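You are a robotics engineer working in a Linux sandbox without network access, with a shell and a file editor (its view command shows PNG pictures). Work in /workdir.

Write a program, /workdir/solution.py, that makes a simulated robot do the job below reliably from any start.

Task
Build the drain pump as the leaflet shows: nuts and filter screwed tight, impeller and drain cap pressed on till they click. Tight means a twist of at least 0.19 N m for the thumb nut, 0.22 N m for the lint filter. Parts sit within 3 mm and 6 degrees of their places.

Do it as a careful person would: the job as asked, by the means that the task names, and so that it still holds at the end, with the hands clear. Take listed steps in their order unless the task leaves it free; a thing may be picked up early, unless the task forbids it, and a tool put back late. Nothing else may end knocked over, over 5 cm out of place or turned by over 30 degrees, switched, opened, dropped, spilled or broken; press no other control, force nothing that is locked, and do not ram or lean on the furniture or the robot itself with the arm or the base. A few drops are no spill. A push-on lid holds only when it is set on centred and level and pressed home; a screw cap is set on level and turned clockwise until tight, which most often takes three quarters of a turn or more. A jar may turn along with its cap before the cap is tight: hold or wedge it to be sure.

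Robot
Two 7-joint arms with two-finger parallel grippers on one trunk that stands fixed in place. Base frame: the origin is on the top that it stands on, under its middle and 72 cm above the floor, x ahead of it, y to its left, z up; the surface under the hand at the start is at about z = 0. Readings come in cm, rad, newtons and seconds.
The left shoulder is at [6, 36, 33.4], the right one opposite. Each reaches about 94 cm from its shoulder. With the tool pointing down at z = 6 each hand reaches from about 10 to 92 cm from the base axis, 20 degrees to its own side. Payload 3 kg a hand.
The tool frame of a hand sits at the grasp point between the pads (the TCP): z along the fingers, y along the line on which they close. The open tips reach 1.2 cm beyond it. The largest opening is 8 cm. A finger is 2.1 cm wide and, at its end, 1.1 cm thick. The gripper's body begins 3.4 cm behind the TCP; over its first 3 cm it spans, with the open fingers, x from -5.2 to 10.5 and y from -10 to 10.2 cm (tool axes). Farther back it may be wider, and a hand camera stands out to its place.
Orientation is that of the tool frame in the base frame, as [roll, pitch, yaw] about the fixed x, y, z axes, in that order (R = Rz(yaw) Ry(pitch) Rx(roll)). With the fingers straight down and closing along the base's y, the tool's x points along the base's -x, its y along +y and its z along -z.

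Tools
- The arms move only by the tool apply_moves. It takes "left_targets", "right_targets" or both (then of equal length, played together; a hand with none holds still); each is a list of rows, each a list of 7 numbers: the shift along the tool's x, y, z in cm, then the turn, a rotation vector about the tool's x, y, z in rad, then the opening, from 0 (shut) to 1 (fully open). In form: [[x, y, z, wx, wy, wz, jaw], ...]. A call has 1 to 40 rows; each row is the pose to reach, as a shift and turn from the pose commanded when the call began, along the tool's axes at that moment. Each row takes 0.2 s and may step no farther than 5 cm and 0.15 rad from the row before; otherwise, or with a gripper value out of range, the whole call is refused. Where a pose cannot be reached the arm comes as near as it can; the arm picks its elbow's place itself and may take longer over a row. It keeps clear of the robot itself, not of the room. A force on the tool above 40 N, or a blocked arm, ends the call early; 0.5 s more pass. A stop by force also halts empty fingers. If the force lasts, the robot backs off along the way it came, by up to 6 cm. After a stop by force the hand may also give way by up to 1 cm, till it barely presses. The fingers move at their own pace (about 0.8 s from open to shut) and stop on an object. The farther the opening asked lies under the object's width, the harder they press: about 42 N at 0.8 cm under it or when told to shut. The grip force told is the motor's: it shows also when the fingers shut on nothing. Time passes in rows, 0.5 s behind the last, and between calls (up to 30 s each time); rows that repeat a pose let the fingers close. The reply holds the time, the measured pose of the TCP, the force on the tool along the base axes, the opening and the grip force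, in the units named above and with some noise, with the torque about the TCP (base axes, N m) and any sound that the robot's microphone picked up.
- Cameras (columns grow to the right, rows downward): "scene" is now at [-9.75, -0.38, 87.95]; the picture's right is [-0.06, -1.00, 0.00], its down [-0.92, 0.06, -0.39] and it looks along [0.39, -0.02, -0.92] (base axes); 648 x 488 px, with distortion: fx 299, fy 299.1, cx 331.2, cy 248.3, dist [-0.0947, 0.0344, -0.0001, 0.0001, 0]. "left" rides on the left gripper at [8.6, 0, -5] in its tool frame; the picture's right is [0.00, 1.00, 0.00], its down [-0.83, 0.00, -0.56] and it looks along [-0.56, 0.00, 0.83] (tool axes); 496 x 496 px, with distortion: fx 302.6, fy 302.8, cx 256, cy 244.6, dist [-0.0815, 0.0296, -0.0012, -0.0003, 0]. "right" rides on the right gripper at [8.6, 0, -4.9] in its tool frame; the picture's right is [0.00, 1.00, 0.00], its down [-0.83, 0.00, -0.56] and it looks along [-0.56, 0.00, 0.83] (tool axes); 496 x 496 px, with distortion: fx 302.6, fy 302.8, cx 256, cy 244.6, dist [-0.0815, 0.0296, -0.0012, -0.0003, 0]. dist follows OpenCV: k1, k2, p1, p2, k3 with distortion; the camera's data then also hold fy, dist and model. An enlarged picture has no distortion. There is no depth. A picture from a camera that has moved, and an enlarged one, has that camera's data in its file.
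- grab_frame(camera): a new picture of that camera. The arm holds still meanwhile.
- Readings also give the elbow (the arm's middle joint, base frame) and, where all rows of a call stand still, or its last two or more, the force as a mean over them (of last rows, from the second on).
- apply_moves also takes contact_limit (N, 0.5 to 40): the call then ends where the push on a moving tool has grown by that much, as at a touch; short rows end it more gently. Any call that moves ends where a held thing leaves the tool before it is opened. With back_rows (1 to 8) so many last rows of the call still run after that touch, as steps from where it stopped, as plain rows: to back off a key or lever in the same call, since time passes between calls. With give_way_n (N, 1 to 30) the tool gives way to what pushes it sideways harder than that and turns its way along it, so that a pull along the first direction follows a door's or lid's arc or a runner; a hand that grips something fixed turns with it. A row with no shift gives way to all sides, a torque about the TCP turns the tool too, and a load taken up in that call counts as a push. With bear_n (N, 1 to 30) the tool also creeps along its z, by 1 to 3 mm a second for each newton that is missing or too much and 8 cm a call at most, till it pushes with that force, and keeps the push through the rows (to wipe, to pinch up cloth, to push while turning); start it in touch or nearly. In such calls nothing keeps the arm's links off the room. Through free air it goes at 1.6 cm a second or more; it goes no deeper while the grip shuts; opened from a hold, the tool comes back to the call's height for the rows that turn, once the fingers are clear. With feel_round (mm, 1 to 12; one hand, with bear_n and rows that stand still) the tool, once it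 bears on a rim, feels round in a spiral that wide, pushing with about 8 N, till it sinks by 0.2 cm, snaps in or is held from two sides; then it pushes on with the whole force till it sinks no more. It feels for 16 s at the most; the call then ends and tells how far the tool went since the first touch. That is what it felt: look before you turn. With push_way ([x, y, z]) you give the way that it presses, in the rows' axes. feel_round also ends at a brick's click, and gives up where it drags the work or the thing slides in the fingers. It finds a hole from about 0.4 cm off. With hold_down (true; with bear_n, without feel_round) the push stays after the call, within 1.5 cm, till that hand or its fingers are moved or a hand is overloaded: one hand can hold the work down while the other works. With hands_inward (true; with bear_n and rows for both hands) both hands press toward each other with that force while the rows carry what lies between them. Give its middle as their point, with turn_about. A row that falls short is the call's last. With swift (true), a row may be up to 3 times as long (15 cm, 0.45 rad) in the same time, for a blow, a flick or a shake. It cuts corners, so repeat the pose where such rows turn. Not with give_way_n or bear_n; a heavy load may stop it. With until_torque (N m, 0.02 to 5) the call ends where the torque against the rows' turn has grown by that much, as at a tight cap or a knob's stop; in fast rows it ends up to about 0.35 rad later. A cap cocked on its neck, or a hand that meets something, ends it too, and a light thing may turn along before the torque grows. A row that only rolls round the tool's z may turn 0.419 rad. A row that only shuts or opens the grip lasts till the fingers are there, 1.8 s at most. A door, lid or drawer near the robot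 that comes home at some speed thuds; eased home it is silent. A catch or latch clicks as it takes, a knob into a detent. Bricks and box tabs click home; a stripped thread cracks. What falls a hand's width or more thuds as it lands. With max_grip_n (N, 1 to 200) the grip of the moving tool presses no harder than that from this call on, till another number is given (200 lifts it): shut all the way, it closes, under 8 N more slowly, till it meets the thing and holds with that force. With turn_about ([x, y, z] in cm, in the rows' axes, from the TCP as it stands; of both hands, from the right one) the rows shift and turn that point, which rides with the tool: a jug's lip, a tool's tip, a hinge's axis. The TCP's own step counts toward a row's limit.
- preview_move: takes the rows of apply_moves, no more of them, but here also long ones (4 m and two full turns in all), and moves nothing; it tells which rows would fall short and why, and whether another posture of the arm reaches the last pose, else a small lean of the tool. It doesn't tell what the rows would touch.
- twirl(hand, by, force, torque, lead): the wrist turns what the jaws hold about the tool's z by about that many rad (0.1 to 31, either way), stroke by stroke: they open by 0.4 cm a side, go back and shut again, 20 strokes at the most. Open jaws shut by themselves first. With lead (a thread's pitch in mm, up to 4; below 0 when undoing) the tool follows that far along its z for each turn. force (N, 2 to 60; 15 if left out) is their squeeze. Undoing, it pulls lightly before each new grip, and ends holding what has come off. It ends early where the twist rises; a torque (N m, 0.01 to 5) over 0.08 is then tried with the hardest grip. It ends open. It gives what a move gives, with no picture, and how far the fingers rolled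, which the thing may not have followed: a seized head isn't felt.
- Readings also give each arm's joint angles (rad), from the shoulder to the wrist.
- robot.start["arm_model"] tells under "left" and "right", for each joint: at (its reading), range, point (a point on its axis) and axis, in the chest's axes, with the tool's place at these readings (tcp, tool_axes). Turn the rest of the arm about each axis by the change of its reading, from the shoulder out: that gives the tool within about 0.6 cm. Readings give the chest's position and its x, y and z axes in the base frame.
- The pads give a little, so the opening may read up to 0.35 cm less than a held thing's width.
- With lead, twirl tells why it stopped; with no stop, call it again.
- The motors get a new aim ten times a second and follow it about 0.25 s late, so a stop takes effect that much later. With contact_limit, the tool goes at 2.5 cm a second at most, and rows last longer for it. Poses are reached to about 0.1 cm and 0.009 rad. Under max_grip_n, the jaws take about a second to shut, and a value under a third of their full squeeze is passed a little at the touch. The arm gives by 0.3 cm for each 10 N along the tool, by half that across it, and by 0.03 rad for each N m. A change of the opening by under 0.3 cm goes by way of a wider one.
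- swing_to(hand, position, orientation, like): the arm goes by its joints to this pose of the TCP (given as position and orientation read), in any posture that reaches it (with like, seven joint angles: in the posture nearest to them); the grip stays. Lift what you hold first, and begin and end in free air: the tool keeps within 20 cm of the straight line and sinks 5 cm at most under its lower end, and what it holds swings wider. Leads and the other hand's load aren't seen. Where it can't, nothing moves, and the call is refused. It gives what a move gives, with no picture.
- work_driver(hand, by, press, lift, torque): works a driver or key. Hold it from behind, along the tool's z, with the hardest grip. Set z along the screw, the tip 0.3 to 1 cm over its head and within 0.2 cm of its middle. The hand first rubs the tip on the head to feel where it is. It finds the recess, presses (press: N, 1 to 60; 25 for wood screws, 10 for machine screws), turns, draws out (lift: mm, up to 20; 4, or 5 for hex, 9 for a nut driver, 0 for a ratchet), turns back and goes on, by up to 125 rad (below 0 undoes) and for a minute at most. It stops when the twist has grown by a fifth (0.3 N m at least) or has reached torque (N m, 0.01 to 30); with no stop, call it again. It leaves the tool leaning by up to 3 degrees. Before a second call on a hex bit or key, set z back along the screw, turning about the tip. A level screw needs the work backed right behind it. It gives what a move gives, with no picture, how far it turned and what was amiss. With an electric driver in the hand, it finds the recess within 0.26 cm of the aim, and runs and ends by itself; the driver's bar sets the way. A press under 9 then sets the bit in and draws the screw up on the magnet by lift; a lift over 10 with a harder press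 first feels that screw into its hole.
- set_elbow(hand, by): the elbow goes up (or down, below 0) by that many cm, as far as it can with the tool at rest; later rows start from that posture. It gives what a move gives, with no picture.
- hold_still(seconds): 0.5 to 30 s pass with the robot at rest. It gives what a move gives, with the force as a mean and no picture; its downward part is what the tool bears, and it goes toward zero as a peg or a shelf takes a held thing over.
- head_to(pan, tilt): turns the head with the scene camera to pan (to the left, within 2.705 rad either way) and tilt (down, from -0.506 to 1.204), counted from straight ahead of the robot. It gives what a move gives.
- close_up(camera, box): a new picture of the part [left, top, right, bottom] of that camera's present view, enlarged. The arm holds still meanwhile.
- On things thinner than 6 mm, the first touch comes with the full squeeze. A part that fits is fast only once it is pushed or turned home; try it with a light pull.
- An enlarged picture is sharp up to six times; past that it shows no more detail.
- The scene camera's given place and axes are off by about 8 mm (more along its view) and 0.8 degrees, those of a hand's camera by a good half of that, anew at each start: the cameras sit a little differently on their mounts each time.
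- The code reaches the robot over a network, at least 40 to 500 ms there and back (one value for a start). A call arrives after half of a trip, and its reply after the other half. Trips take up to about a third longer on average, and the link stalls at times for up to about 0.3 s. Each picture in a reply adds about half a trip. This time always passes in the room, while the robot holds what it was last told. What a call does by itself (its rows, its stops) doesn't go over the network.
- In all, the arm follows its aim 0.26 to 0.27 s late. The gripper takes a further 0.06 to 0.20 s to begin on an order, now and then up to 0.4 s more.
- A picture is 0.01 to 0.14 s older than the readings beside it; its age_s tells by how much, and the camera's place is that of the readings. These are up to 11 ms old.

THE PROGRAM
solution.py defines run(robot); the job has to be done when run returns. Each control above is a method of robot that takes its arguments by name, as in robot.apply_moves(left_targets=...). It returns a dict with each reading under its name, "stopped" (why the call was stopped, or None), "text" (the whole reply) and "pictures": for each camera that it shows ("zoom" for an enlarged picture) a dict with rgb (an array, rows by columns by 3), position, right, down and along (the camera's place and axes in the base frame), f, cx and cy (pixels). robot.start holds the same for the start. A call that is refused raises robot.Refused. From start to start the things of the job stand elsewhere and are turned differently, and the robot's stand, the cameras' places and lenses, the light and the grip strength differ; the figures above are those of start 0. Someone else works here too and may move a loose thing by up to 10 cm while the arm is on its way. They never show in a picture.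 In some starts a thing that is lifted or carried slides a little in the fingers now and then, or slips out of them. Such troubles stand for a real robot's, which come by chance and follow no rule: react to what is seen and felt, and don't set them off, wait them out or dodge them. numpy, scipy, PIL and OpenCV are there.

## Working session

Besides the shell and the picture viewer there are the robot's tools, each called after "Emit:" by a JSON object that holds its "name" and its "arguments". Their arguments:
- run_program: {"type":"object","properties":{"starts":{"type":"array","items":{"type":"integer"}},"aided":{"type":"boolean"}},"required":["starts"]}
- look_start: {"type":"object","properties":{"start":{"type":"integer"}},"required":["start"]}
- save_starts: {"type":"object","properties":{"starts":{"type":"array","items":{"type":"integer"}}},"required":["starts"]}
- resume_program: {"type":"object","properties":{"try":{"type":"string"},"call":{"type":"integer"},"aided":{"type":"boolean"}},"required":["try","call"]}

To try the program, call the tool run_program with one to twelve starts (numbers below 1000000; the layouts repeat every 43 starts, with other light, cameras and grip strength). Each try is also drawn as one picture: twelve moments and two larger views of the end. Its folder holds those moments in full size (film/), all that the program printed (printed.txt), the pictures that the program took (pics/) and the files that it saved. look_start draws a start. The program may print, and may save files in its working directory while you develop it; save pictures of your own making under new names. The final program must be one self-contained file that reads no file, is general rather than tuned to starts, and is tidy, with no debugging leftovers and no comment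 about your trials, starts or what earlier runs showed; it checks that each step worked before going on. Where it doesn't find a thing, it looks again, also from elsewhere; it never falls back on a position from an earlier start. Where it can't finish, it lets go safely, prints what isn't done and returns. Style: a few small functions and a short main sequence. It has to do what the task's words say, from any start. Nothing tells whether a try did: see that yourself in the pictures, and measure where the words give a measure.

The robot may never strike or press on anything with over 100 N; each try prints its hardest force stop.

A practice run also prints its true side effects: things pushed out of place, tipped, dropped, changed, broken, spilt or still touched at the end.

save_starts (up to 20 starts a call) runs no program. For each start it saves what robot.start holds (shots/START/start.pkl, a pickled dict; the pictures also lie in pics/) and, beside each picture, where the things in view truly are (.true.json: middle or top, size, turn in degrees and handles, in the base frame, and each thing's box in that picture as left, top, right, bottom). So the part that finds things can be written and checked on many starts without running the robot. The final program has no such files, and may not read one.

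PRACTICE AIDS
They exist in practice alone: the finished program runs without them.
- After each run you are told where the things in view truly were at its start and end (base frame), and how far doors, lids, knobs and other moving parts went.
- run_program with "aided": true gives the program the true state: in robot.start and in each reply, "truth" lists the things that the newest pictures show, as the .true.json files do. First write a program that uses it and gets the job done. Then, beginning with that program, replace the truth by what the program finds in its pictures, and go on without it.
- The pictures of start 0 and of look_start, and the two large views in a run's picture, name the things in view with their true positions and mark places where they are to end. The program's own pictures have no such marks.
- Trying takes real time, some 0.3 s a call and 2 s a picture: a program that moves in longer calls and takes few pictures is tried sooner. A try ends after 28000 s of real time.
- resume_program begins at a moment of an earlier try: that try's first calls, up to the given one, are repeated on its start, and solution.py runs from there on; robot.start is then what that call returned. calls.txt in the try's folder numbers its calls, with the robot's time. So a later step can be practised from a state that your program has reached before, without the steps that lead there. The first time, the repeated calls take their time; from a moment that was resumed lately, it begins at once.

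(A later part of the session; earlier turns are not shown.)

```bash
cd /workdir && cat src/e_sight.py src/f_parts.py src/g_cell.py
```

```text
# ---------------------------------------------------------------- seeing

class Camera:
    """A camera, with the error of its mount as far as that is known."""

    def __init__(self, robot, name, arm=None):
        self.robot, self.name, self.arm, self.error = robot, name, arm, np.eye(4)
        self.lens = robot.start["pictures"][name]
        self.mount = inv(arm.tool) @ picture_pose(self.lens) if arm else picture_pose(self.lens)

    def aim(self, pan):
        """Turns the head down at the table."""
        self.robot.head_to(pan=pan, tilt=1.166)
        self.mount = picture_pose(self.robot.grab_frame(camera=self.name)["pictures"][self.name])

    def look(self, point, radius):
        """An enlarged picture of what lies within the radius of a point."""
        lens, size = self.lens, np.array(self.lens["rgb"].shape[1::-1])
        local = carry(inv(self.arm.tool @ self.mount if self.arm else self.mount), np.array([point]))[0]
        ray = local[:2] / local[2]
        middle = ray * (1 + lens["dist"][0] * min(ray @ ray, 1)) * lens["f"] + (lens["cx"], lens["cy"])
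        half = size / 2 * np.clip(2 * radius * lens["f"] / local[2] / size.min(), 1 / 6, 1)
        middle = np.clip(middle, half, size - half)
        reply = self.robot.close_up(camera=self.name, box=np.r_[middle - half, middle + half].astype(int).tolist())
        return View(reply["pictures"]["zoom"], self)


def picture_pose(picture):
    return pose(picture["position"], rotvec(np.column_stack([picture[key] for key in ("right", "down", "along")])))


class View:
    """A picture, the place it was taken from, and the fingers that show in it."""

    def __init__(self, picture, camera):
        self.camera, self.told = camera, picture_pose(picture)
        self.f, self.middle = picture["f"], np.array([picture["cx"], picture["cy"]])
        self.rgb = cv2.GaussianBlur(picture["rgb"].astype(np.float32), (0, 0), 1.)
        self.tone = 16 * np.sqrt(self.rgb + 4)
        self.size = np.array(self.rgb.shape[1::-1])
        self.screens = moved(fingers(camera.arm.gap), camera.arm.tool) if camera.arm else []

    @property
    def place(self):
        return self.told @ self.camera.error

    def pixels(self, points):
        local = carry(inv(self.place), points)
        return local[..., :2] / local[..., 2:] * self.f + self.middle

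    def shows(self, points):
        pixels = self.pixels(points)
        return ((pixels > 3) & (pixels < self.size - 4)).all(-1)

    def colours(self, points):
        pixels = self.pixels(points)
        return np.log(lookup(self.rgb, pixels[..., 1], pixels[..., 0]) + 4)

    def ground(self, pixels, height):
        """Where the rays through some pixels meet a level plane."""
        rays = np.insert((pixels - self.middle) / self.f, 2, 1, axis=-1) @ self.place[:3, :3].T
        return self.place[:3, 3] + rays * (height - self.place[2, 3]) / rays[..., 2:]

    def outline(self, shape, place, others=()):
        """The edges of a shape that show: their points in its frame, their pixels and their normals."""
        eye = self.place[:3, 3]
        edges = np.vstack([body.edges(carry(inv(place), eye[None])[0]) for body in shape])
        points, pixels = carry(place, edges[:, 0]), self.pixels(carry(place, edges[:, 0]))
        shown = self.shows(points)
        for body in shape:
            shown[shown] = ~body.hides(edges[shown, 0], carry(inv(place), eye[None])[0])
        for body in [*others, *self.screens]:
            shown[shown] = ~body.hides(points[shown], eye)
        along = unit(self.pixels(carry(place, edges[:, 0] + .01 * edges[:, 1])) - pixels)
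        return edges[shown, 0], pixels[shown], along[shown, ::-1] * (1, -1)

    def steps(self, pixels, normals, reach):
        """How far along each normal the nearest good edge lies, and how strong it is."""
        ticks = np.arange(-np.ceil(reach) - 1, np.ceil(reach) + 1.1, .5)
        spots = pixels[:, None] + normals[:, None] * ticks[:, None]
        profile = sum(cv2.remap(self.tone, (spots + side * normals[:, None, ::-1] * (1, -1)).astype(np.float32), None,
                                cv2.INTER_LINEAR, borderMode=cv2.BORDER_REPLICATE) for side in (-2, 0, 2)) / 3
        slope = norm(profile[:, 2:] - profile[:, :-2])
        left, here, right = slope[:, :-2], slope[:, 1:-1], slope[:, 2:]
        merit = ((here > left) & (here >= right)) * np.minimum(here, 12) * np.exp(-(ticks[2:-2] / reach) ** 2)
        best = np.arange(len(pixels)), merit.argmax(1)
        offset = ticks[2:-2][best[1]] + (left - right)[best] / np.minimum(4 * (left + right - 2 * here)[best], -1e-6)
        return np.clip(offset, -reach - 1, reach + 1), np.where(merit[best] > 0, here[best], 0)

    def grain(self, scale, low, high):
        """The edge direction in a window, as its doubled angle, at a scale of so many cells a pixel."""
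        frame = np.array([[scale, 0, -low[0] * scale], [0, scale, -low[1] * scale]])
        window = cv2.warpAffine(cv2.GaussianBlur(self.tone, (0, 0), .4 / scale), frame,
                                tuple(((high - low) * scale).astype(int)), borderMode=cv2.BORDER_REPLICATE)
        slope = cv2.Sobel(window, -1, 1, 0, scale=.25) + 1j * cv2.Sobel(window, -1, 0, 1, scale=.25)
        doubled = (slope ** 2).sum(2) / ((abs(slope) ** 2).sum(2) + 30)
        return cv2.GaussianBlur(np.dstack([doubled.real, doubled.imag]).astype(np.float32), (0, 0), .8)


def match(view, shape, places, reach, others=()):
    """Slides the shape in each of some places over the picture; gives the places where it fits best first."""
    middle = skin(shape).mean(0)
    radius = norm(skin(shape) - middle).max()
    centres = carry(np.array(places), middle[None])[:, 0]
    per_cm = view.f / carry(inv(view.place), centres)[:, 2].mean()
    scale, spots = min(1, (9 + 20 / radius) / per_cm), view.pixels(centres)
    half, slide = int(1.3 * radius * per_cm * scale), int(reach * per_cm * scale) + 1
    low = spots.min(0) - (half + slide + 1) / scale
    grain = view.grain(scale, low, spots.max(0) + (half + slide + 3) / scale)
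    found = []
    for place, centre, spot in zip(places, centres, spots):
        _, pixels, normals = view.outline(shape, place, others)
        cell = np.round((spot - low) * scale).astype(int)
        cells = np.clip(np.round((pixels - low) * scale).astype(int) - cell + half, 0, 2 * half)
        pattern = np.zeros((2 * half + 1, 2 * half + 1, 2), np.float32)
        pattern[cells[:, 1], cells[:, 0]] = np.c_[normals[:, 0] ** 2 - normals[:, 1] ** 2, 2 * normals.prod(1)]
        x, y = cell - half - slide
        window = grain[y:y + 2 * (half + slide) + 1, x:x + 2 * (half + slide) + 1]
        _, score, _, best = cv2.minMaxLoc(cv2.matchTemplate(window, pattern, cv2.TM_CCORR))
        moved = view.ground(spot + (np.array(best) - slide) / scale, centre[2]) - centre
        found.append((score / (norm(pattern).sum() + 20), pose(moved) @ place))
    return [place for _, place in sorted(found, key=lambda entry: -entry[0])]


def refine(views, shape, place, play, others=(), reach=.25, camera=None, axes=np.eye(4)):
    """Fits the shape's edges to the pictures; gives its place and the share of its edges that were seen.

    play: how far it may be off along and about the axes.  With a camera, its mount is fitted too.
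    """
    play = np.r_[play, [.5, .5, .8, .012, .012, .012] if camera else []] + 1e-9
    start, error, middle = place, camera and camera.error, carry(place, skin(shape).mean(0)[None])[0]
    frame = pose(middle, rotvec(axes))

    def apply(change):
        if camera:
            camera.error = error @ pose(change[6:9], change[9:])
        return frame @ pose(change[:3], change[3:6]) @ inv(frame) @ start

    def misses(change, seen):
        trial = apply(change)
        return np.concatenate([((view.pixels(carry(trial, points)) - pixels) * normals).sum(1) / span
                               for view, points, pixels, normals, span in seen])

    change = np.zeros(len(play))
    for within in reach * np.array([1, .7, .5, .35, .25, .2]):
        place, seen, strength = apply(change), [], []
        for view in views:
            points, pixels, normals = view.outline(shape, place, others)
            span = max(1.5, within * view.f / norm(view.place[:3, 3] - middle))
            if len(points) > 12:
                offsets, strong = view.steps(pixels, normals, span)
                seen.append((view, points, pixels + normals * offsets[:, None], normals, span))
                strength.append(np.clip((strong - 1) / 4, 0, 1))
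        if not seen:
            return start, 0.
        miss, strength = misses(change, seen), np.concatenate(strength)
        slope = np.array([misses(change + 1e-4 * step, seen) - miss for step in np.eye(len(play))]).T * 1e4
        step = 0 * change
        for _ in range(6):
            weight = strength / (1 + (4 * (miss + slope @ step)) ** 2)
            normal = slope.T @ (slope * weight[:, None]) + np.diag(play ** -2)
            step = -np.linalg.solve(normal, slope.T @ (weight * miss) + change / play ** 2)
        change = change + step
    return apply(change), (strength / (1 + (2 * (miss + slope @ step)) ** 4)).mean()


def calibrate(views, motor):
    """Finds the motor, and the error of the camera's mount, from pictures of it taken from several sides."""
    camera, others = views[0].camera, moved(COILS, motor)
    rough = [match(view, MOTOR, [motor @ spin(yaw) for yaw in range(-6, 7, 2)], 3, others)[0] for view in views]
    marks = np.array([[0, 0, 7], [0, ROD, 15], [0, -ROD, 15], [7, 8, 1], [7, -8, 1], [-5, 8, 1], [-5, -8, 1]])
    aims = [view.pixels(carry(refine([view], MOTOR, place, [1, 1, 1, .02, .02, .03], moved(COILS, place), reach=.5)[0], marks))
            for view, place in zip(views, rough)]

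    def misses(x):
        camera.error = pose(x[3:6], x[6:])
        place = shift(*x[:2]) @ motor @ spin(x[2])
        return np.concatenate([(view.pixels(carry(place, marks)) - aim).ravel() for view, aim in zip(views, aims)] + [
            x[3:] / [.2, .2, .3, .005, .005, .005]])

    best = optimize.least_squares(misses, np.zeros(9), loss="soft_l1").x
    misses(best)
    motor = shift(*best[:2]) @ motor @ spin(best[2])
    return refine(views, MOTOR, motor, [.3, .3, .05, .002, .002, .02], moved(COILS, motor), .3, camera)



# ---------------------------------------------------------------- the parts

WOOD, BLUE = (180, 150, 110), (82, 93, 100)       # the table and the board, in the light that the parts' colours hold for


@dataclass(eq=False)
class Part:
    name: str
    shape: list
    colour: tuple
    girth: tuple              # from which height to which it is widest, and how wide
    hold: np.ndarray          # the tool's pose on it when it goes in
    width: float              # the fingers' gap then
    seat: np.ndarray          # its place on the motor
    mouth: float              # how far over its seat it first meets the pump
    drop: float               # how far over its seat the rods make the hand let go of it
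    yaws: tuple               # the headings over the motor at which the hand has room
    period: int = 1           # the turn about its axis after which it is the same
    onto: list = None         # the shape of the part that guides it, if that is not the motor
    place: np.ndarray = None
    mounted: bool = False

    def __post_init__(self):
        self.skin = skin(self.shape)
        self.middle = np.array([0, 0, self.skin[:, 2].max() / 2])
        self.radius = norm(self.skin - self.middle).max()

    def centre(self, place=None):
        return carry(self.place if place is None else place, self.middle[None])[0]

    @property
    def tilt(self):
        return angle(self.place[:3, 2], UP)


def pinch(height, yaw=0, pitch=0, across=0.):
    """The tool's pose with its fingertips at a height on the part's axis."""
    return shift(z=height) @ hand_down(yaw, pitch) @ shift(-across, 0, -1.15)


def parts_in_order():
    between, around = (78, 102, 258, 282), tuple(range(0, 360, 15))
    return [
        Part("rotor", ROTOR, (50, 46, 43), (.2, 3.2, 1.92), pinch(6.1), .74, shift(z=2.2), 4.2, 1.55, between),
        Part("bearing", BEARING, (134, 100, 39), (.6, 1.6, 2.8), pinch(1.05, 0, -11, .45), 2.8, shift(z=5.6), 3.6, 2.4, between, onto=ROTOR),
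        Part("shaft seal", SEAL, (58, 91, 145), (0, .9, 2.2), pinch(.42, 0, -11, .45), 2.2, shift(z=7.2), 2., 1.3, between, onto=ROTOR),
        Part("impeller", IMPELLER, (164, 133, 52), (0, 1.3, 3.8), pinch(.9, 45), 2.1, shift(z=8.1), 1.1, .7, between, 90, onto=ROTOR),
        Part("red seal", RING, (159, 64, 52), (0, .4, 5.8), pinch(0, 0, -11, .45), 5.8, shift(z=6.2), 3.8, 2.8, between),
        Part("housing", HOUSING, (90, 90, 84), (4, 7.5, 5.8), pinch(6.2, 90), 5.8, shift(z=6.6), 2., 0, (90, 270), 360),
        Part("left nut", NUT, (62, 59, 56), (1.2, 2.4, 2.45), pinch(1.35), 2.45, shift(0, ROD, 14.1), 1.22, 0, around),
        Part("right nut", NUT, (62, 59, 56), (1.2, 2.4, 2.45), pinch(1.35), 2.45, shift(0, -ROD, 14.1), 1.22, 0, around),
        Part("green seal", RING, (64, 115, 70), (0, .4, 5.8), pinch(-.1), 5.8, shift(z=14.1), .62, 0, between, onto=HOUSING),
        Part("filter", FILTER, (189, 180, 160), (3.7, 4.7, 5.8), pinch(5.9), 1.14, shift(z=11.03), 3.7, 0, around, 180, onto=HOUSING),
        Part("drain cap", CAP, (159, 75, 28), (0, 1.7, 1.8), pinch(.9, 0, 35, -.3), 1.8, shift(z=6.6) @ pose(NIPPLE), 1, 0,
             (20, 25, 30), onto=HOUSING)]


# ---------------------------------------------------------------- the workplace

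class Cell:
    """The robot, and what is known of the things around it.  One arm works while the other is parked."""

    def __init__(self, robot):
        self.robot, self.parts = robot, parts_in_order()
        self.arms = [Arm(robot, "left"), Arm(robot, "right")]
        self.cameras = {arm: Camera(robot, arm.side, arm) for arm in self.arms}
        self.scene = Camera(robot, "scene")
        self.motor = self.board = self.leaflet = self.arm = self.held = self.in_hand = None

    def pump(self, without=None):
        """The shape of what is built so far, in the motor's frame."""
        return MOTOR + [body for part in self.parts if part.mounted and part is not without
                        for body in moved(part.shape, part.seat)]

    def loose(self, without=None):
        """The parts that are known to lie about."""
        return [part for part in self.parts if part.place is not None and not part.mounted and part not in (without, self.held)]

    def on_board(self, points):
        """How far some points are inside the board's edge."""
        local = carry(inv(self.board), points)
        return np.minimum(local - BOARD[0].low, BOARD[0].high - local)[:, :2].min(1)

    def room(self, arm, without=None, pump=True):
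        clouds = [carry(self.board, skin(BOARD + RAILS + CUP)), carry(self.leaflet, skin(LEAFLET)), column(0, 0, 4.5, 99),
                  column(6, 36 * arm.outward, 10.5, 42), column(6, -36 * arm.outward, 11, 99), column(12, -74 * arm.outward, 12, 99)]
        if pump:
            clouds.append(carry(self.motor, skin(self.pump() + COILS)))
        for part in self.loose(without):
            clouds += [carry(shift(x, y) @ part.place, part.skin) for x in (-.2, .2) for y in (-.2, .2)]
        return Room(clouds, wall=self.leaflet[0, 3] + 4)

    def load(self, gap):
        """The fingers and what they hold, as points in the tool frame."""
        return np.vstack([skin(fingers(gap))] + ([carry(self.in_hand, self.held.skin[::5])] if self.held else []))

    def check(self, reply):
        """Raises trouble if a move was cut short or the held part has slipped out."""
        if self.held and (self.arm.gap < .3 or "left the tool" in (reply["stopped"] or "")):
            part, self.held = self.held, None
            part.place = None
            raise Trouble(f"the {part.name} slipped out of the fingers")
        if reply["stopped"]:
            raise Trouble(reply["stopped"])

    def move(self, tool, **options):
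        self.check(self.arm.go(tool, **options))
        if norm((self.arm.tool - tool)[:3, 3]) > .8:
            raise Trouble(f"the {self.arm.side} arm falls short")

    def travel(self, arm, tools, costs=0., room=None, over=0.):
        """Takes the hand to a height over the handiest of some poses that it has room for, and tells which."""
        if arm is not self.arm:
            self.park()
            self.arm = arm
        room, load, tools = room or self.room(arm), self.load(arm.gap if self.held else arm.opening), np.array(tools)
        joints, fit = postures(arm, room, tools, load)
        costs = costs + fit + .15 * norm(joints - arm.joints)
        for detour in None, ready(arm):
            if detour is not None:
                self.follow(route(arm, room, detour, arm.solve(detour[None])[0][0], load), detour)
            for index in np.argsort(costs)[:min(8, np.isfinite(costs).sum())]:
                if way := route(arm, room, shift(z=over) @ tools[index], joints[index], load):
                    self.follow(way, shift(z=over) @ tools[index])
                    return index
        raise Trouble(f"the {arm.side} arm finds no way there")

    def follow(self, way, tool):
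        if not way:
            raise Trouble(f"the {self.arm.side} arm is hemmed in")
        up, over, joints = way
        if up[2, 3] > self.arm.tool[2, 3] + .1 or not self.held and abs(self.arm.gap - self.arm.opening) > .5:
            self.move(up)
        if abs(joints - self.arm.joints).max() > .3:
            self.check(self.arm.swing(over, joints))
        elif over[2, 3] > tool[2, 3] + .1:
            self.move(over)
        self.move(tool, hold=1)

    def clear_the_view(self):
        for arm in self.arms:
            self.arm = arm
            self.move(pose((42, arm.tool[1, 3], 40), rotvec(arm.tool)), step=4.5)
            self.move(ready(arm), step=4.5)
            self.check(arm.swing(parked(arm), arm.solve(parked(arm)[None])[0][0]))
        self.arm = None

    def park(self):
        if self.arm:
            self.travel(self.arm, [parked(self.arm)])
        self.arm = None


def ready(arm):
    return shift(44, 36 * arm.outward, 38) @ hand_down(180)


def parked(arm):
    return shift(10, 76 * arm.outward, 38) @ hand_down(180 + 85 * arm.outward)


def postures(arm, room, tools, load):
    """Joint angles for some tool poses, and how tight each is; endless where the arm has no room or reach."""
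    joints, tightness = np.zeros((len(tools), 7)), np.full(len(tools), np.inf)
    for swivel in 0, .6, -.6:
        todo = np.flatnonzero(np.isinf(tightness))
        if len(todo):
            joints[todo], possible = arm.solve(tools[todo], swivel=swivel)
            todo = todo[possible & (norm((arm.chain(joints[todo])[1][:, 5] - arm.pivots[0])[:, :2]) > 22)]
            for margin, air, cost in (1., -15, np.inf), (.25, .04, 3), (.5, .04, 1), (1., .04, .4), (2., .04, 0):
                if len(todo):
                    todo = todo[room.headroom(arm, joints[todo], margin, load) > air]
                    tightness[todo] = cost + abs(swivel) + .5 * (joints[todo, 5] < .2)
    return joints, tightness
```

```bash
cd /workdir && cat src/h_find.py src/i_handle.py src/j_fit.py; cat exp/p4.py
```

```text
# ---------------------------------------------------------------- finding things

def find_motor(views, guesses, reach, shape=MOTOR, camera=None):
    """The motor's place near one of some guesses, and how well it fits."""
    motor = match(views[0], shape, guesses, reach)[0]
    motor = match(views[0], shape, [motor @ spin(yaw) for yaw in range(-9, 10, 3)], 1.5, moved(COILS, motor))[0]
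    return refine(views, shape, motor, [1, 1, 0, 0, 0, .05], moved(COILS, motor), .8, camera)


def find_leaflet(view):
    """The leaflet's place: where a pale strip as wide as it stands on the table."""
    spots = np.mgrid[48:70, -40:41, 0:1].reshape(3, -1).T
    strips = spots[:, None] + np.outer(np.linspace(-20.5, 20.5, 30), (0, 1, 0))
    paleness = view.colours(strips + (-9.3, 0, .8)) - view.colours(strips + (-11.2, 0, 0))
    return refine([view], LEAFLET, pose(spots[paleness[..., 2].mean(1).argmax()]), [2, 2, 0, 0, 0, .1], reach=2)[0]


def survey(cell):
    """Finds the motor, the board and the leaflet with the scene camera, and gives its pictures of the table."""
    for pan in 0, .3, -.3:
        cell.scene.aim(pan)
        views = [cell.scene.look((33, y, 0), 22) for y in (0, 33, -33)]
        guesses = [shift(x, y, 1) for x in (22, 30, 38) for y in range(-24, 25, 8)]
        cell.motor, score = find_motor(views, guesses, 5, camera=cell.scene)
        if score > .5:
            board = match(views[0], BOARD + RAILS + CUP, [cell.motor], 10)[0]
            cell.board = refine(views, BOARD + RAILS + CUP, board, [1, 1, 0, 0, 0, .05], reach=1)[0]
            cell.leaflet = find_leaflet(cell.scene.look((58, 0, 0), 32))
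            return views
    raise Trouble("the motor is not to be seen")


def look_from(cell, arm, point, distance, radius, yaw=None, pitches=(0, 20, -15, 40)):
    """A hand camera's picture of a point, with the camera's side toward yaw if it can be."""
    turns = np.array([(around, pitch) for pitch in pitches for around in range(0, 360, 15)])
    tools = [pose(point) @ hand_down(*turn) @ shift(z=-distance) for turn in turns]
    costs = abs(turns[:, 1] - pitches[0]) / 20 + (0 if yaw is None else abs((turns[:, 0] - yaw + 180) % 360 - 180) / 15)
    cell.travel(arm, tools, costs)
    return cell.cameras[arm].look(point, radius)


def calibrate_hand(cell, arm):
    point = cell.motor[:3, 3] + 7 * UP
    views = [look_from(cell, arm, point, 20, 11, yaw, (pitch, 10)) for yaw, pitch in ((90, 0), (180, 25), (270, 0))]
    cell.motor, score = calibrate(views, cell.motor)
    if score < .45:
        raise Trouble(f"the {arm.side} camera does not make out the motor")


def surroundings(cell, part, spot, reach):
    """The bodies within reach of a spot that may hide some of a part."""
    near = [other for other in cell.loose(part) if norm(other.centre() - spot) < reach + other.radius]
    pump = moved(cell.pump(part) + COILS, cell.motor) if norm(spot - cell.motor[:3, 3]) < reach + 15 else []
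    return moved(BOARD, cell.board) + pump + [body for other in near for body in moved(other.shape, other.place)]


def sightings(cell, part, views):
    """The spots in some views that stand out by a part's colour, each with its view, the plainest first."""
    found = []
    for view in views:
        table = np.mgrid[12:48, -50:50, 0:1].reshape(3, -1).T
        table = table[view.shows(table)]
        light = np.median(view.colours(table) - np.log(np.where(cell.on_board(table)[:, None] > 0, BLUE, WOOD) + 4), 0)
        red, green, blue = (np.log(view.rgb + 4) - light - np.log(np.add(part.colour, 4))).transpose(2, 0, 1)
        like = np.exp(-((red + green + blue) / 1.8) ** 2 - ((red - green) / .12) ** 2 - ((blue - green) / .2) ** 2)
        size = .25 * part.girth[2] * view.f / norm(view.place[:3, 3] - view.ground(view.middle, 0))
        blobs = cv2.GaussianBlur(like, (0, 0), size) - cv2.GaussianBlur(like, (0, 0), 2.5 * size)
        pixels = np.argwhere((blobs == ndimage.maximum_filter(blobs, int(5 * size))) & (blobs > .03))
        spots = view.ground(pixels[:, ::-1], 1 + np.mean(part.girth[:2]))
        free = (spots[:, 0] > 2) & (spots[:, 0] < cell.leaflet[0, 3] + 4) & (norm(abs(spots[:, :2]) - (6, 36)) > 9)
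        for body in surroundings(cell, part, spots.mean(0), 99) + moved(LEAFLET, cell.leaflet) + view.screens:
            free[free] = ~body.hides(spots[free], view.place[:3, 3])
        for other in cell.loose(part):
            free &= norm(view.ground(pixels[:, ::-1], other.centre()[2]) - other.centre()) > other.girth[2] / 2 + .3
        room = np.minimum(pixels[:, ::-1], view.size - pixels[:, ::-1]).min(1).clip(0, 6 * size) / (6 * size)
        found += zip((blobs[tuple(pixels.T)] * room)[free], spots[free], [view] * len(spots))
    return sorted(found, key=lambda entry: -entry[0])


def resting(part, spot, floor, tilt):
    """The places in which a part may lie over a spot."""
    places = []
    for azimuth in range(0, 360, 20) if tilt % 180 else [0]:
        for turn in range(0, part.period, 45 if tilt % 180 else 15):
            place = spin(azimuth) @ tip(tilt) @ spin(turn)
            place = shift(*(spot - part.centre(place))[:2]) @ place
            places.append(shift(z=floor - carry(place, part.skin)[:, 2].min()) @ place)
    return places


def locate(cell, part, views, spot, reach, tilts):
    """How a part lies within reach of a spot, with one of some tilts, and how well that fits the views."""
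    ground = Room([carry(cell.board, skin(BOARD + RAILS)), carry(cell.motor, skin(MOTOR[1:2]))], wall=89)
    others, turn = surroundings(cell, part, spot, reach + 4), .2 * (part.period > 1)
    floors = np.unique(np.round(-ground.above(column(*spot[:2], reach, 0), 0), 1))
    fits = []
    for tilt in tilts:
        for floor in np.unique(floors[[0, -1] if tilt % 180 == 0 else [len(floors) // 2]]):
            for place in match(views[0], part.shape, resting(part, spot, floor, tilt), reach, others)[:2]:
                place, _ = refine(views[:1], part.shape, place, [.5, .5, .05, .15, .15, turn], others, .3)
                fits.append(refine(views, part.shape, place, [.5, .5, .3, .15, .15, turn], others, .3))
    place, score = max(fits, key=lambda fit: fit[1])
    if angle(place[:3, 2], UP) > 90 and part.shape is SEAL:
        place = place @ pose(2 * part.middle) @ tip(180)
    if angle(place[:3, 2], UP) < 6:
        level = shift(*place[:2, 3]) @ spin(heading(place[:3, 0]))
        floor = -np.percentile(ground.above(carry(level, part.skin[part.skin[:, 2] < .01]), 0), 10)
        place, _ = refine(views, part.shape, shift(z=floor) @ level, [.5, .5, .01, 0, 0, turn], others, .3)
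    return place, score


# ---------------------------------------------------------------- picking up

@dataclass
class Grip:
    arm: Arm
    tool: np.ndarray
    width: float
    final: bool               # whether the part can go in as it is held


def seatings(base, part, in_hand, height):
    """The tool poses that hold a part at a height over its seat, turned so that the hand has room."""
    seat, tool = base @ shift(z=height) @ part.seat, inv(in_hand)
    turns = [0] if part.period == 360 else np.array(part.yaws) - heading(tool[:3, 0])
    return np.array([seat @ spin(turn) @ tool for turn in turns])


def final_grips(cell, part, arm, place):
    """The tool poses on an upright part from which the arm can go on to put it in."""
    room, load = cell.room(arm, part, pump=False), skin(fingers(part.width))
    holds = [spin(turn) @ part.hold for turn in range(0, 360, np.clip(part.period, 10, 180))]
    usable = [np.isfinite(postures(arm, room, seatings(cell.motor, part, inv(hold), 5), load)[1]).any()
              for hold in holds[:2 if part.period == 360 else 1]]
    return [place @ hold for hold, use in zip(holds, usable * len(holds)) if use]


def cross_grips(part):
    """The tool poses that close level across a part however it lies, and what is bad about each."""
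    low, high, width = part.girth
    band = carry(part.place, np.linspace(low, high, 20)[:, None] * UP)
    lean = heading(part.place[:3, 2])
    for yaw in range(0, 360, 30) if part.tilt < 6 else (lean, lean + 180):
        for pitch, across, depth in product(np.linspace(*PITCHES, 9), (0, .45, -.45), (.3, .6, .9, 1.2)):
            tool = pose(band.mean(0)) @ hand_down(yaw, pitch) @ shift(-across, 0, -depth)
            x, _, z = carry(inv(tool), band).T
            touch = ((abs(x) < .8) & (abs(z - .3) < .78)).mean() * (high - low)
            x, y, z = carry(inv(tool) @ part.place, part.skin).T
            if touch > .38 and z.min() > -3.2 and abs(y[(abs(x) < 1.1) & (z < 1.2)]).max() < width / 2 + .15:
                righted = pitch + part.tilt * np.cos(np.radians(yaw - lean))
                left = abs(righted - np.clip(righted, *PITCHES))
                yield tool, left / 4 + (abs(pitch) + abs(righted)) / 80 + abs(across) + 2 * max(0, .8 - touch)


def plan_grip(cell, part):
    """The handiest grip on a part: one in which it can go in, or else one for setting it up elsewhere."""
    for final in (True, False) if part.tilt < 1 else (False,):
        plans, width = [], part.width if final else part.girth[2]
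        crossing = [] if final else list(cross_grips(part))
        for arm in cell.arms:
            choice = [(tool, 0) for tool in final_grips(cell, part, arm, part.place)] if final else crossing
            if choice:
                tools, costs = map(np.array, zip(*choice))
                joints, tightness = postures(arm, cell.room(arm, part), tools, skin(fingers(width + 1.2)))
                costs = costs + tightness + .15 * norm(joints - arm.joints) + 2 * (arm is not cell.arm)
                if np.isfinite(costs).any():
                    plans.append((costs.min(), Grip(arm, tools[costs.argmin()], width, final)))
        if plans:
            return min(plans, key=lambda plan: plan[0])[1]


def approach(cell, part):
    """Looks at a part from nearer and nearer; ends with the open fingers over it, and gives the grip."""
    grip = plan_grip(cell, part)
    arm = grip.arm
    views = [look_from(cell, arm, part.centre(), 15, part.radius + 3, heading(grip.tool[:3, 0]))]
    print('   far %.2f' % locate(cell, part, views, 2.5), part.centre(), part.tilt)
    for _ in range(3):
        grip = plan_grip(cell, part)
        if not grip:
            raise Trouble(f"there is no room for the fingers at the {part.name}")
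        grip.arm.opening, seen = grip.width + 1.2, part.place
        rise = carry(part.place, part.skin)[:, 2].max() + 3 - grip.tool[2, 3]
        cell.travel(grip.arm, [grip.tool], room=cell.room(grip.arm, part), over=rise)
        views.append(cell.cameras[grip.arm].look(part.centre(), part.radius + 1.5))
        print('   near %.2f' % locate(cell, part, views, 1.), part.centre(), part.tilt, grip.final)
        if angle(seen[:3, 2], part.place[:3, 2]) < 5 and norm(part.centre(seen) - part.centre()) < .3:
            turn = part.place @ inv(seen) if part.period > 1 and part.tilt < 1 else pose(part.centre() - part.centre(seen))
            return Grip(grip.arm, turn @ grip.tool, grip.width, grip.final)
    raise Trouble(f"the {part.name} does not show clearly")


def take(cell, part, grip):
    arm = grip.arm
    cell.move(shift(z=.8) @ grip.tool, contact_limit=8)
    cell.move(grip.tool, hold=1, contact_limit=8)
    settle(cell, grip.tool, .08)
    arm.go(arm.tool, opening=0)
    print('   gap', arm.gap, grip.width)
    cell.held, cell.in_hand = part, inv(arm.tool) @ part.place
    cell.in_hand[1, 3] -= carry(cell.in_hand, part.middle[None])[0, 1]
    cell.move(shift(z=3) @ arm.tool, step=1.5)


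def let_go(cell, rise=3., widen=1.):
    arm, cell.held = cell.arm, None
    arm.go(arm.tool, opening=arm.gap + widen)
    cell.move(shift(z=rise) @ arm.tool, hold=1)


def free_spots(cell, part):
    """Level spots with room around them, the best first."""
    room, spots = cell.room(cell.arm, part), np.mgrid[16:52:2, -44:45:2, 0:1].reshape(3, -1).T.astype(float)
    local = carry(inv(cell.board), spots)
    edge = np.maximum(abs(local[:, 0] - 2) - 12.5, abs(local[:, 1]) - 31)
    spots[:, 2] = (edge < 0) * cell.board[2, 3]
    free = sum(room.above(spots, margin) > -low for margin, low in ((4, .2), (6, 1.2), (6, 3.5), (9, 3.5), (12, 3.5)))
    costs = .05 * norm(spots - part.centre()) + .05 * norm(spots - cell.motor[:3, 3]) - free
    costs += .2 * (34 - norm(abs(spots[:, :2]) - (6, 36))).clip(0)
    fitting = (abs(edge) > part.radius + 1) & (room.above(spots, round(part.radius + 2.5)) > -.2)
    return spots[fitting][np.argsort(costs[fitting])]


def set_up(cell, part):
    """Puts the held part down on a free spot, as upright as the hand can turn it."""
    arm, axis = cell.arm, cell.in_hand[:3, 2]
    pitch = np.clip(np.degrees(np.arctan2(axis[0], -axis[2])), *PITCHES)
    room, load = cell.room(arm), cell.load(arm.gap + 1)
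    for spot in free_spots(cell, part)[:60:3]:
        tools = [hand_down(yaw, pitch) for yaw in range(0, 360, 15)]
        tools = np.array([pose(spot - [*part.centre(tool @ cell.in_hand)[:2], carry(tool, load)[:, 2].min() - .1]) @ tool
                          for tool in tools])
        tightness = postures(arm, room, tools, load)[1]
        if tightness.min() < 2 and any(np.isfinite(postures(other, cell.room(other), np.array(grips), load[:0])[1]).any()
                                       for other in cell.arms if (grips := final_grips(cell, part, other, pose(spot)))):
            tool = tools[cell.travel(arm, tools, room=room, over=2.5)]
            arm.go(shift(z=-.1) @ tool, step=.5, hold=1, contact_limit=3)
            part.place = arm.tool @ cell.in_hand
            return let_go(cell, 4)
    raise Trouble(f"there is no free spot for the {part.name}")


def pick_up(cell, part):
    """Takes a part in the grip in which it goes in, setting it up on a free spot first where that is needed."""
    for _ in range(6):
        grip = approach(cell, part)
        take(cell, part, grip)
        if grip.final:
            return
        set_up(cell, part)
    raise Trouble(f"the {part.name} does not stand up")


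def settle(cell, tool, within=.045):
    """Takes out what friction has left of a move."""
    arm = cell.arm
    for _ in range(5):
        error = inv(arm.tool) @ tool
        if norm(error[:3, 3]) < within and norm(rotvec(error)) < .012:
            break
        cell.move(arm.tool @ pose(.6 * error[:3, 3], .6 * rotvec(error)), hold=1)


# ---------------------------------------------------------------- putting in

def sight_held(cell):
    """Measures how the part sits between the fingers, for it may have slid."""
    part, tool, before = cell.held, cell.arm.tool, cell.in_hand
    view = cell.cameras[cell.arm].look(part.centre(tool @ before), part.radius + 1)
    place, score = refine([view], part.shape, tool @ before, [.3, .1, .3, .03, .15, .1 * (part.period > 1)], axes=tool)
    cell.in_hand = inv(tool) @ place
    slid = part.centre(cell.in_hand) - part.centre(before)
    print('   held %.2f' % score, slid, np.degrees(rotvec(cell.in_hand @ inv(before))))
    if norm(slid) < .2:
        cell.in_hand = pose(-slid * [.5, 0, .5]) @ cell.in_hand


def sight_pump(cell, views, part):
    """Measures where the motor is, and gives the motor's place as the part's guide would have it."""
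    before = cell.motor
    cell.motor, score = refine(views, cell.pump(), cell.motor, [.3, .3, .01, 0, 0, .03], moved(COILS, cell.motor))
    print('   motor %.2f' % score, cell.motor[:3, 3] - before[:3, 3], '%.2f' % heading(cell.motor[:3, 0]))
    for guide in cell.parts:
        if guide.shape is part.onto:
            others = moved(cell.pump(without=guide), cell.motor)
            place, score = refine(views, guide.shape, cell.motor @ guide.seat, [.15, .15, .01, 0, 0, .02 * (guide.period > 1)], others)
            print('   guide %.2f' % score, (inv(cell.motor) @ place)[:3, 3])
            return place @ inv(guide.seat)
    return cell.motor


def line_up(cell, part):
    """Brings the held part to just over where it goes in.  Gives the tool's pose for the part on its seat."""
    camera, top = cell.cameras[cell.arm], skin(cell.pump())[:, 2].max() + 1.5 - part.seat[2, 3]
    way = cell.travel(cell.arm, seatings(cell.motor, part, cell.in_hand, max(top, part.mouth + 4)))
    sight_held(cell)
    views, base = [], cell.motor
    for height, radius in (part.mouth + 1.5, 9), (part.mouth + .3, 5):
        views.append(camera.look((base @ part.seat)[:3, 3] + min(part.mouth, 2) * UP, radius))
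        views[-1].screens += moved(part.shape, cell.arm.tool @ cell.in_hand)
        base = sight_pump(cell, views, part)
        tool = seatings(base, part, cell.in_hand, height)[way]
        cell.move(tool, step=2, hold=1)
    settle(cell, tool)
    return shift(z=-height) @ tool


def bear(cell, force, rows=3, **options):
    """Presses straight down with a force."""
    arm = cell.arm
    return arm.read(cell.robot.apply_moves(**{arm.side + "_targets": [[0] * 6 + [arm.opening / 8]] * rows},
                                           bear_n=force, push_way=(-arm.tool[2, :3]).tolist(), **options))
def sits(cell,part):
    arm=cell.arm; cam=cell.cameras[arm]; seat=cell.motor@part.seat; c=part.centre(seat); views=[cam.look(c,part.radius+2)]
    cell.move(shift(z=7)@arm.tool,hold=1); views.append(cam.look(c,part.radius+2))
    P,s=refine(views,part.shape,seat@spin(heading((inv(seat)@part.place)[:3,0])),[.3,.3,.5,.05,.05,.3*(part.period>1)],moved(cell.pump()+COILS,cell.motor),.5); print('   sits %.2f'%s,rel(cell,P))
def press(cell,part,top,yaws):
    arm=cell.arm; arm.opening=0
    T=[cell.motor@part.seat@shift(z=top)@pinch(0,*y) for y in yaws]; k=cell.travel(arm,shift(z=6)@np.array(T)); cell.move(shift(z=1.6)@T[k],hold=1); settle(cell,shift(z=1.6)@T[k])
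    r=arm.go(T[k],step=.25,hold=1,contact_limit=3); show(r,arm,'touch %.2f'%(arm.tool[2,3]-T[k][2,3]))
    for f in(5,10,15,20,28): r=bear(cell,f,5); show(r,arm,'press %d %.2f'%(f,arm.tool[2,3]-T[k][2,3]))
    arm.opening=3; arm.go(shift(z=4)@arm.tool,hold=1); sits(cell,part)
def stroke(cell,turn,step,**o):
    arm=cell.arm; n=int(abs(turn)/step)+1
    return arm.read(cell.robot.apply_moves(**{arm.side+'_targets':[[0,0,0,0,0,turn*(i+1)/n,arm.opening/8] for i in range(n)]},**o))
def insert(cell,part):
    arm=cell.arm; seat=line_up(cell,part); over=lambda: arm.tool[2,3]-seat[2,3]
    r=arm.go(shift(z=part.drop-.05)@seat,step=.25,hold=1,contact_limit=4); show(r,arm,'down %.2f'%over()); print('   at',rel(cell,arm.tool@cell.in_hand))
    if over()>max(part.drop,part.mouth-.5)+.15:
        r=bear(cell,5,feel_round=3); show(r,arm,'felt %.2f'%over()); print('   at',rel(cell,arm.tool@cell.in_hand))
    cell.cameras[arm].look(part.centre(arm.tool@cell.in_hand),part.radius+1.5); part.place=arm.tool@cell.in_hand
    checkpoint(cell,part.name+' on')
    if part.shape is HOUSING:
        for f in(5,10): r=bear(cell,f,5); show(r,arm,'press %d %.2f'%(f,over()))
    if part.shape is CAP:
        for f in(5,10,15,20): r=bear(cell,f,5); show(r,arm,'press %d %.2f'%(f,over()))
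    if part.shape is NUT:
        for k in range(5):
            r=arm.read(cell.robot.twirl(hand=arm.side,by=12,force=15,torque=.25,lead=1)); show(r,arm,'twirl %.2f'%over()); print({k:v for k,v in r.items() if k.startswith(arm.side) and '_' not in k})
            cell.cameras[arm].look(part.centre(cell.motor@part.seat),5)
            if 'twist' in (r['stopped'] or '')+str([v for k,v in r.items() if k not in('text','pictures')]): break
    if part.shape is FILTER:
        for k in range(6):
            print('   q7',arm.joints[6])
            way=max(.1,arm.joints[6]+3.3)
            for j in range(3):
                r=stroke(cell,way/3,.15,bear_n=6,until_torque=.26); show(r,arm,'turn %.2f'%over())
                if r['stopped']: break
            if r['stopped']: break
            arm.go(arm.tool,opening=5.4); stroke(cell,-np.pi,.4); arm.go(arm.tool,opening=0); print('   gap',arm.gap)
    part.place=arm.tool@cell.in_hand
    cell.held=None; arm.go(shift(z=.045*max(0,r[arm.side+'_force'][2]))@arm.tool); let_go(cell); sits(cell,part)
    if part.shape is IMPELLER: press(cell,part,1.9,[(y,) for y in part.yaws])
    part.mounted=True
def prepare(cell):
    cell.clear_the_view(); truth_survey(cell)
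    for arm in cell.arms[::-1]: calibrate_hand(cell,arm); print(arm.side,cell.motor[:3,3])
def install(cell,part):
    if not cell.held: pick_up(cell,part); checkpoint(cell,part.name+' held')
    insert(cell,part)
def run(robot):
    cell=Cell(robot); prepare(cell)
    for part in cell.parts[:11]: install(cell,part)
    checkpoint(cell,'end')
```

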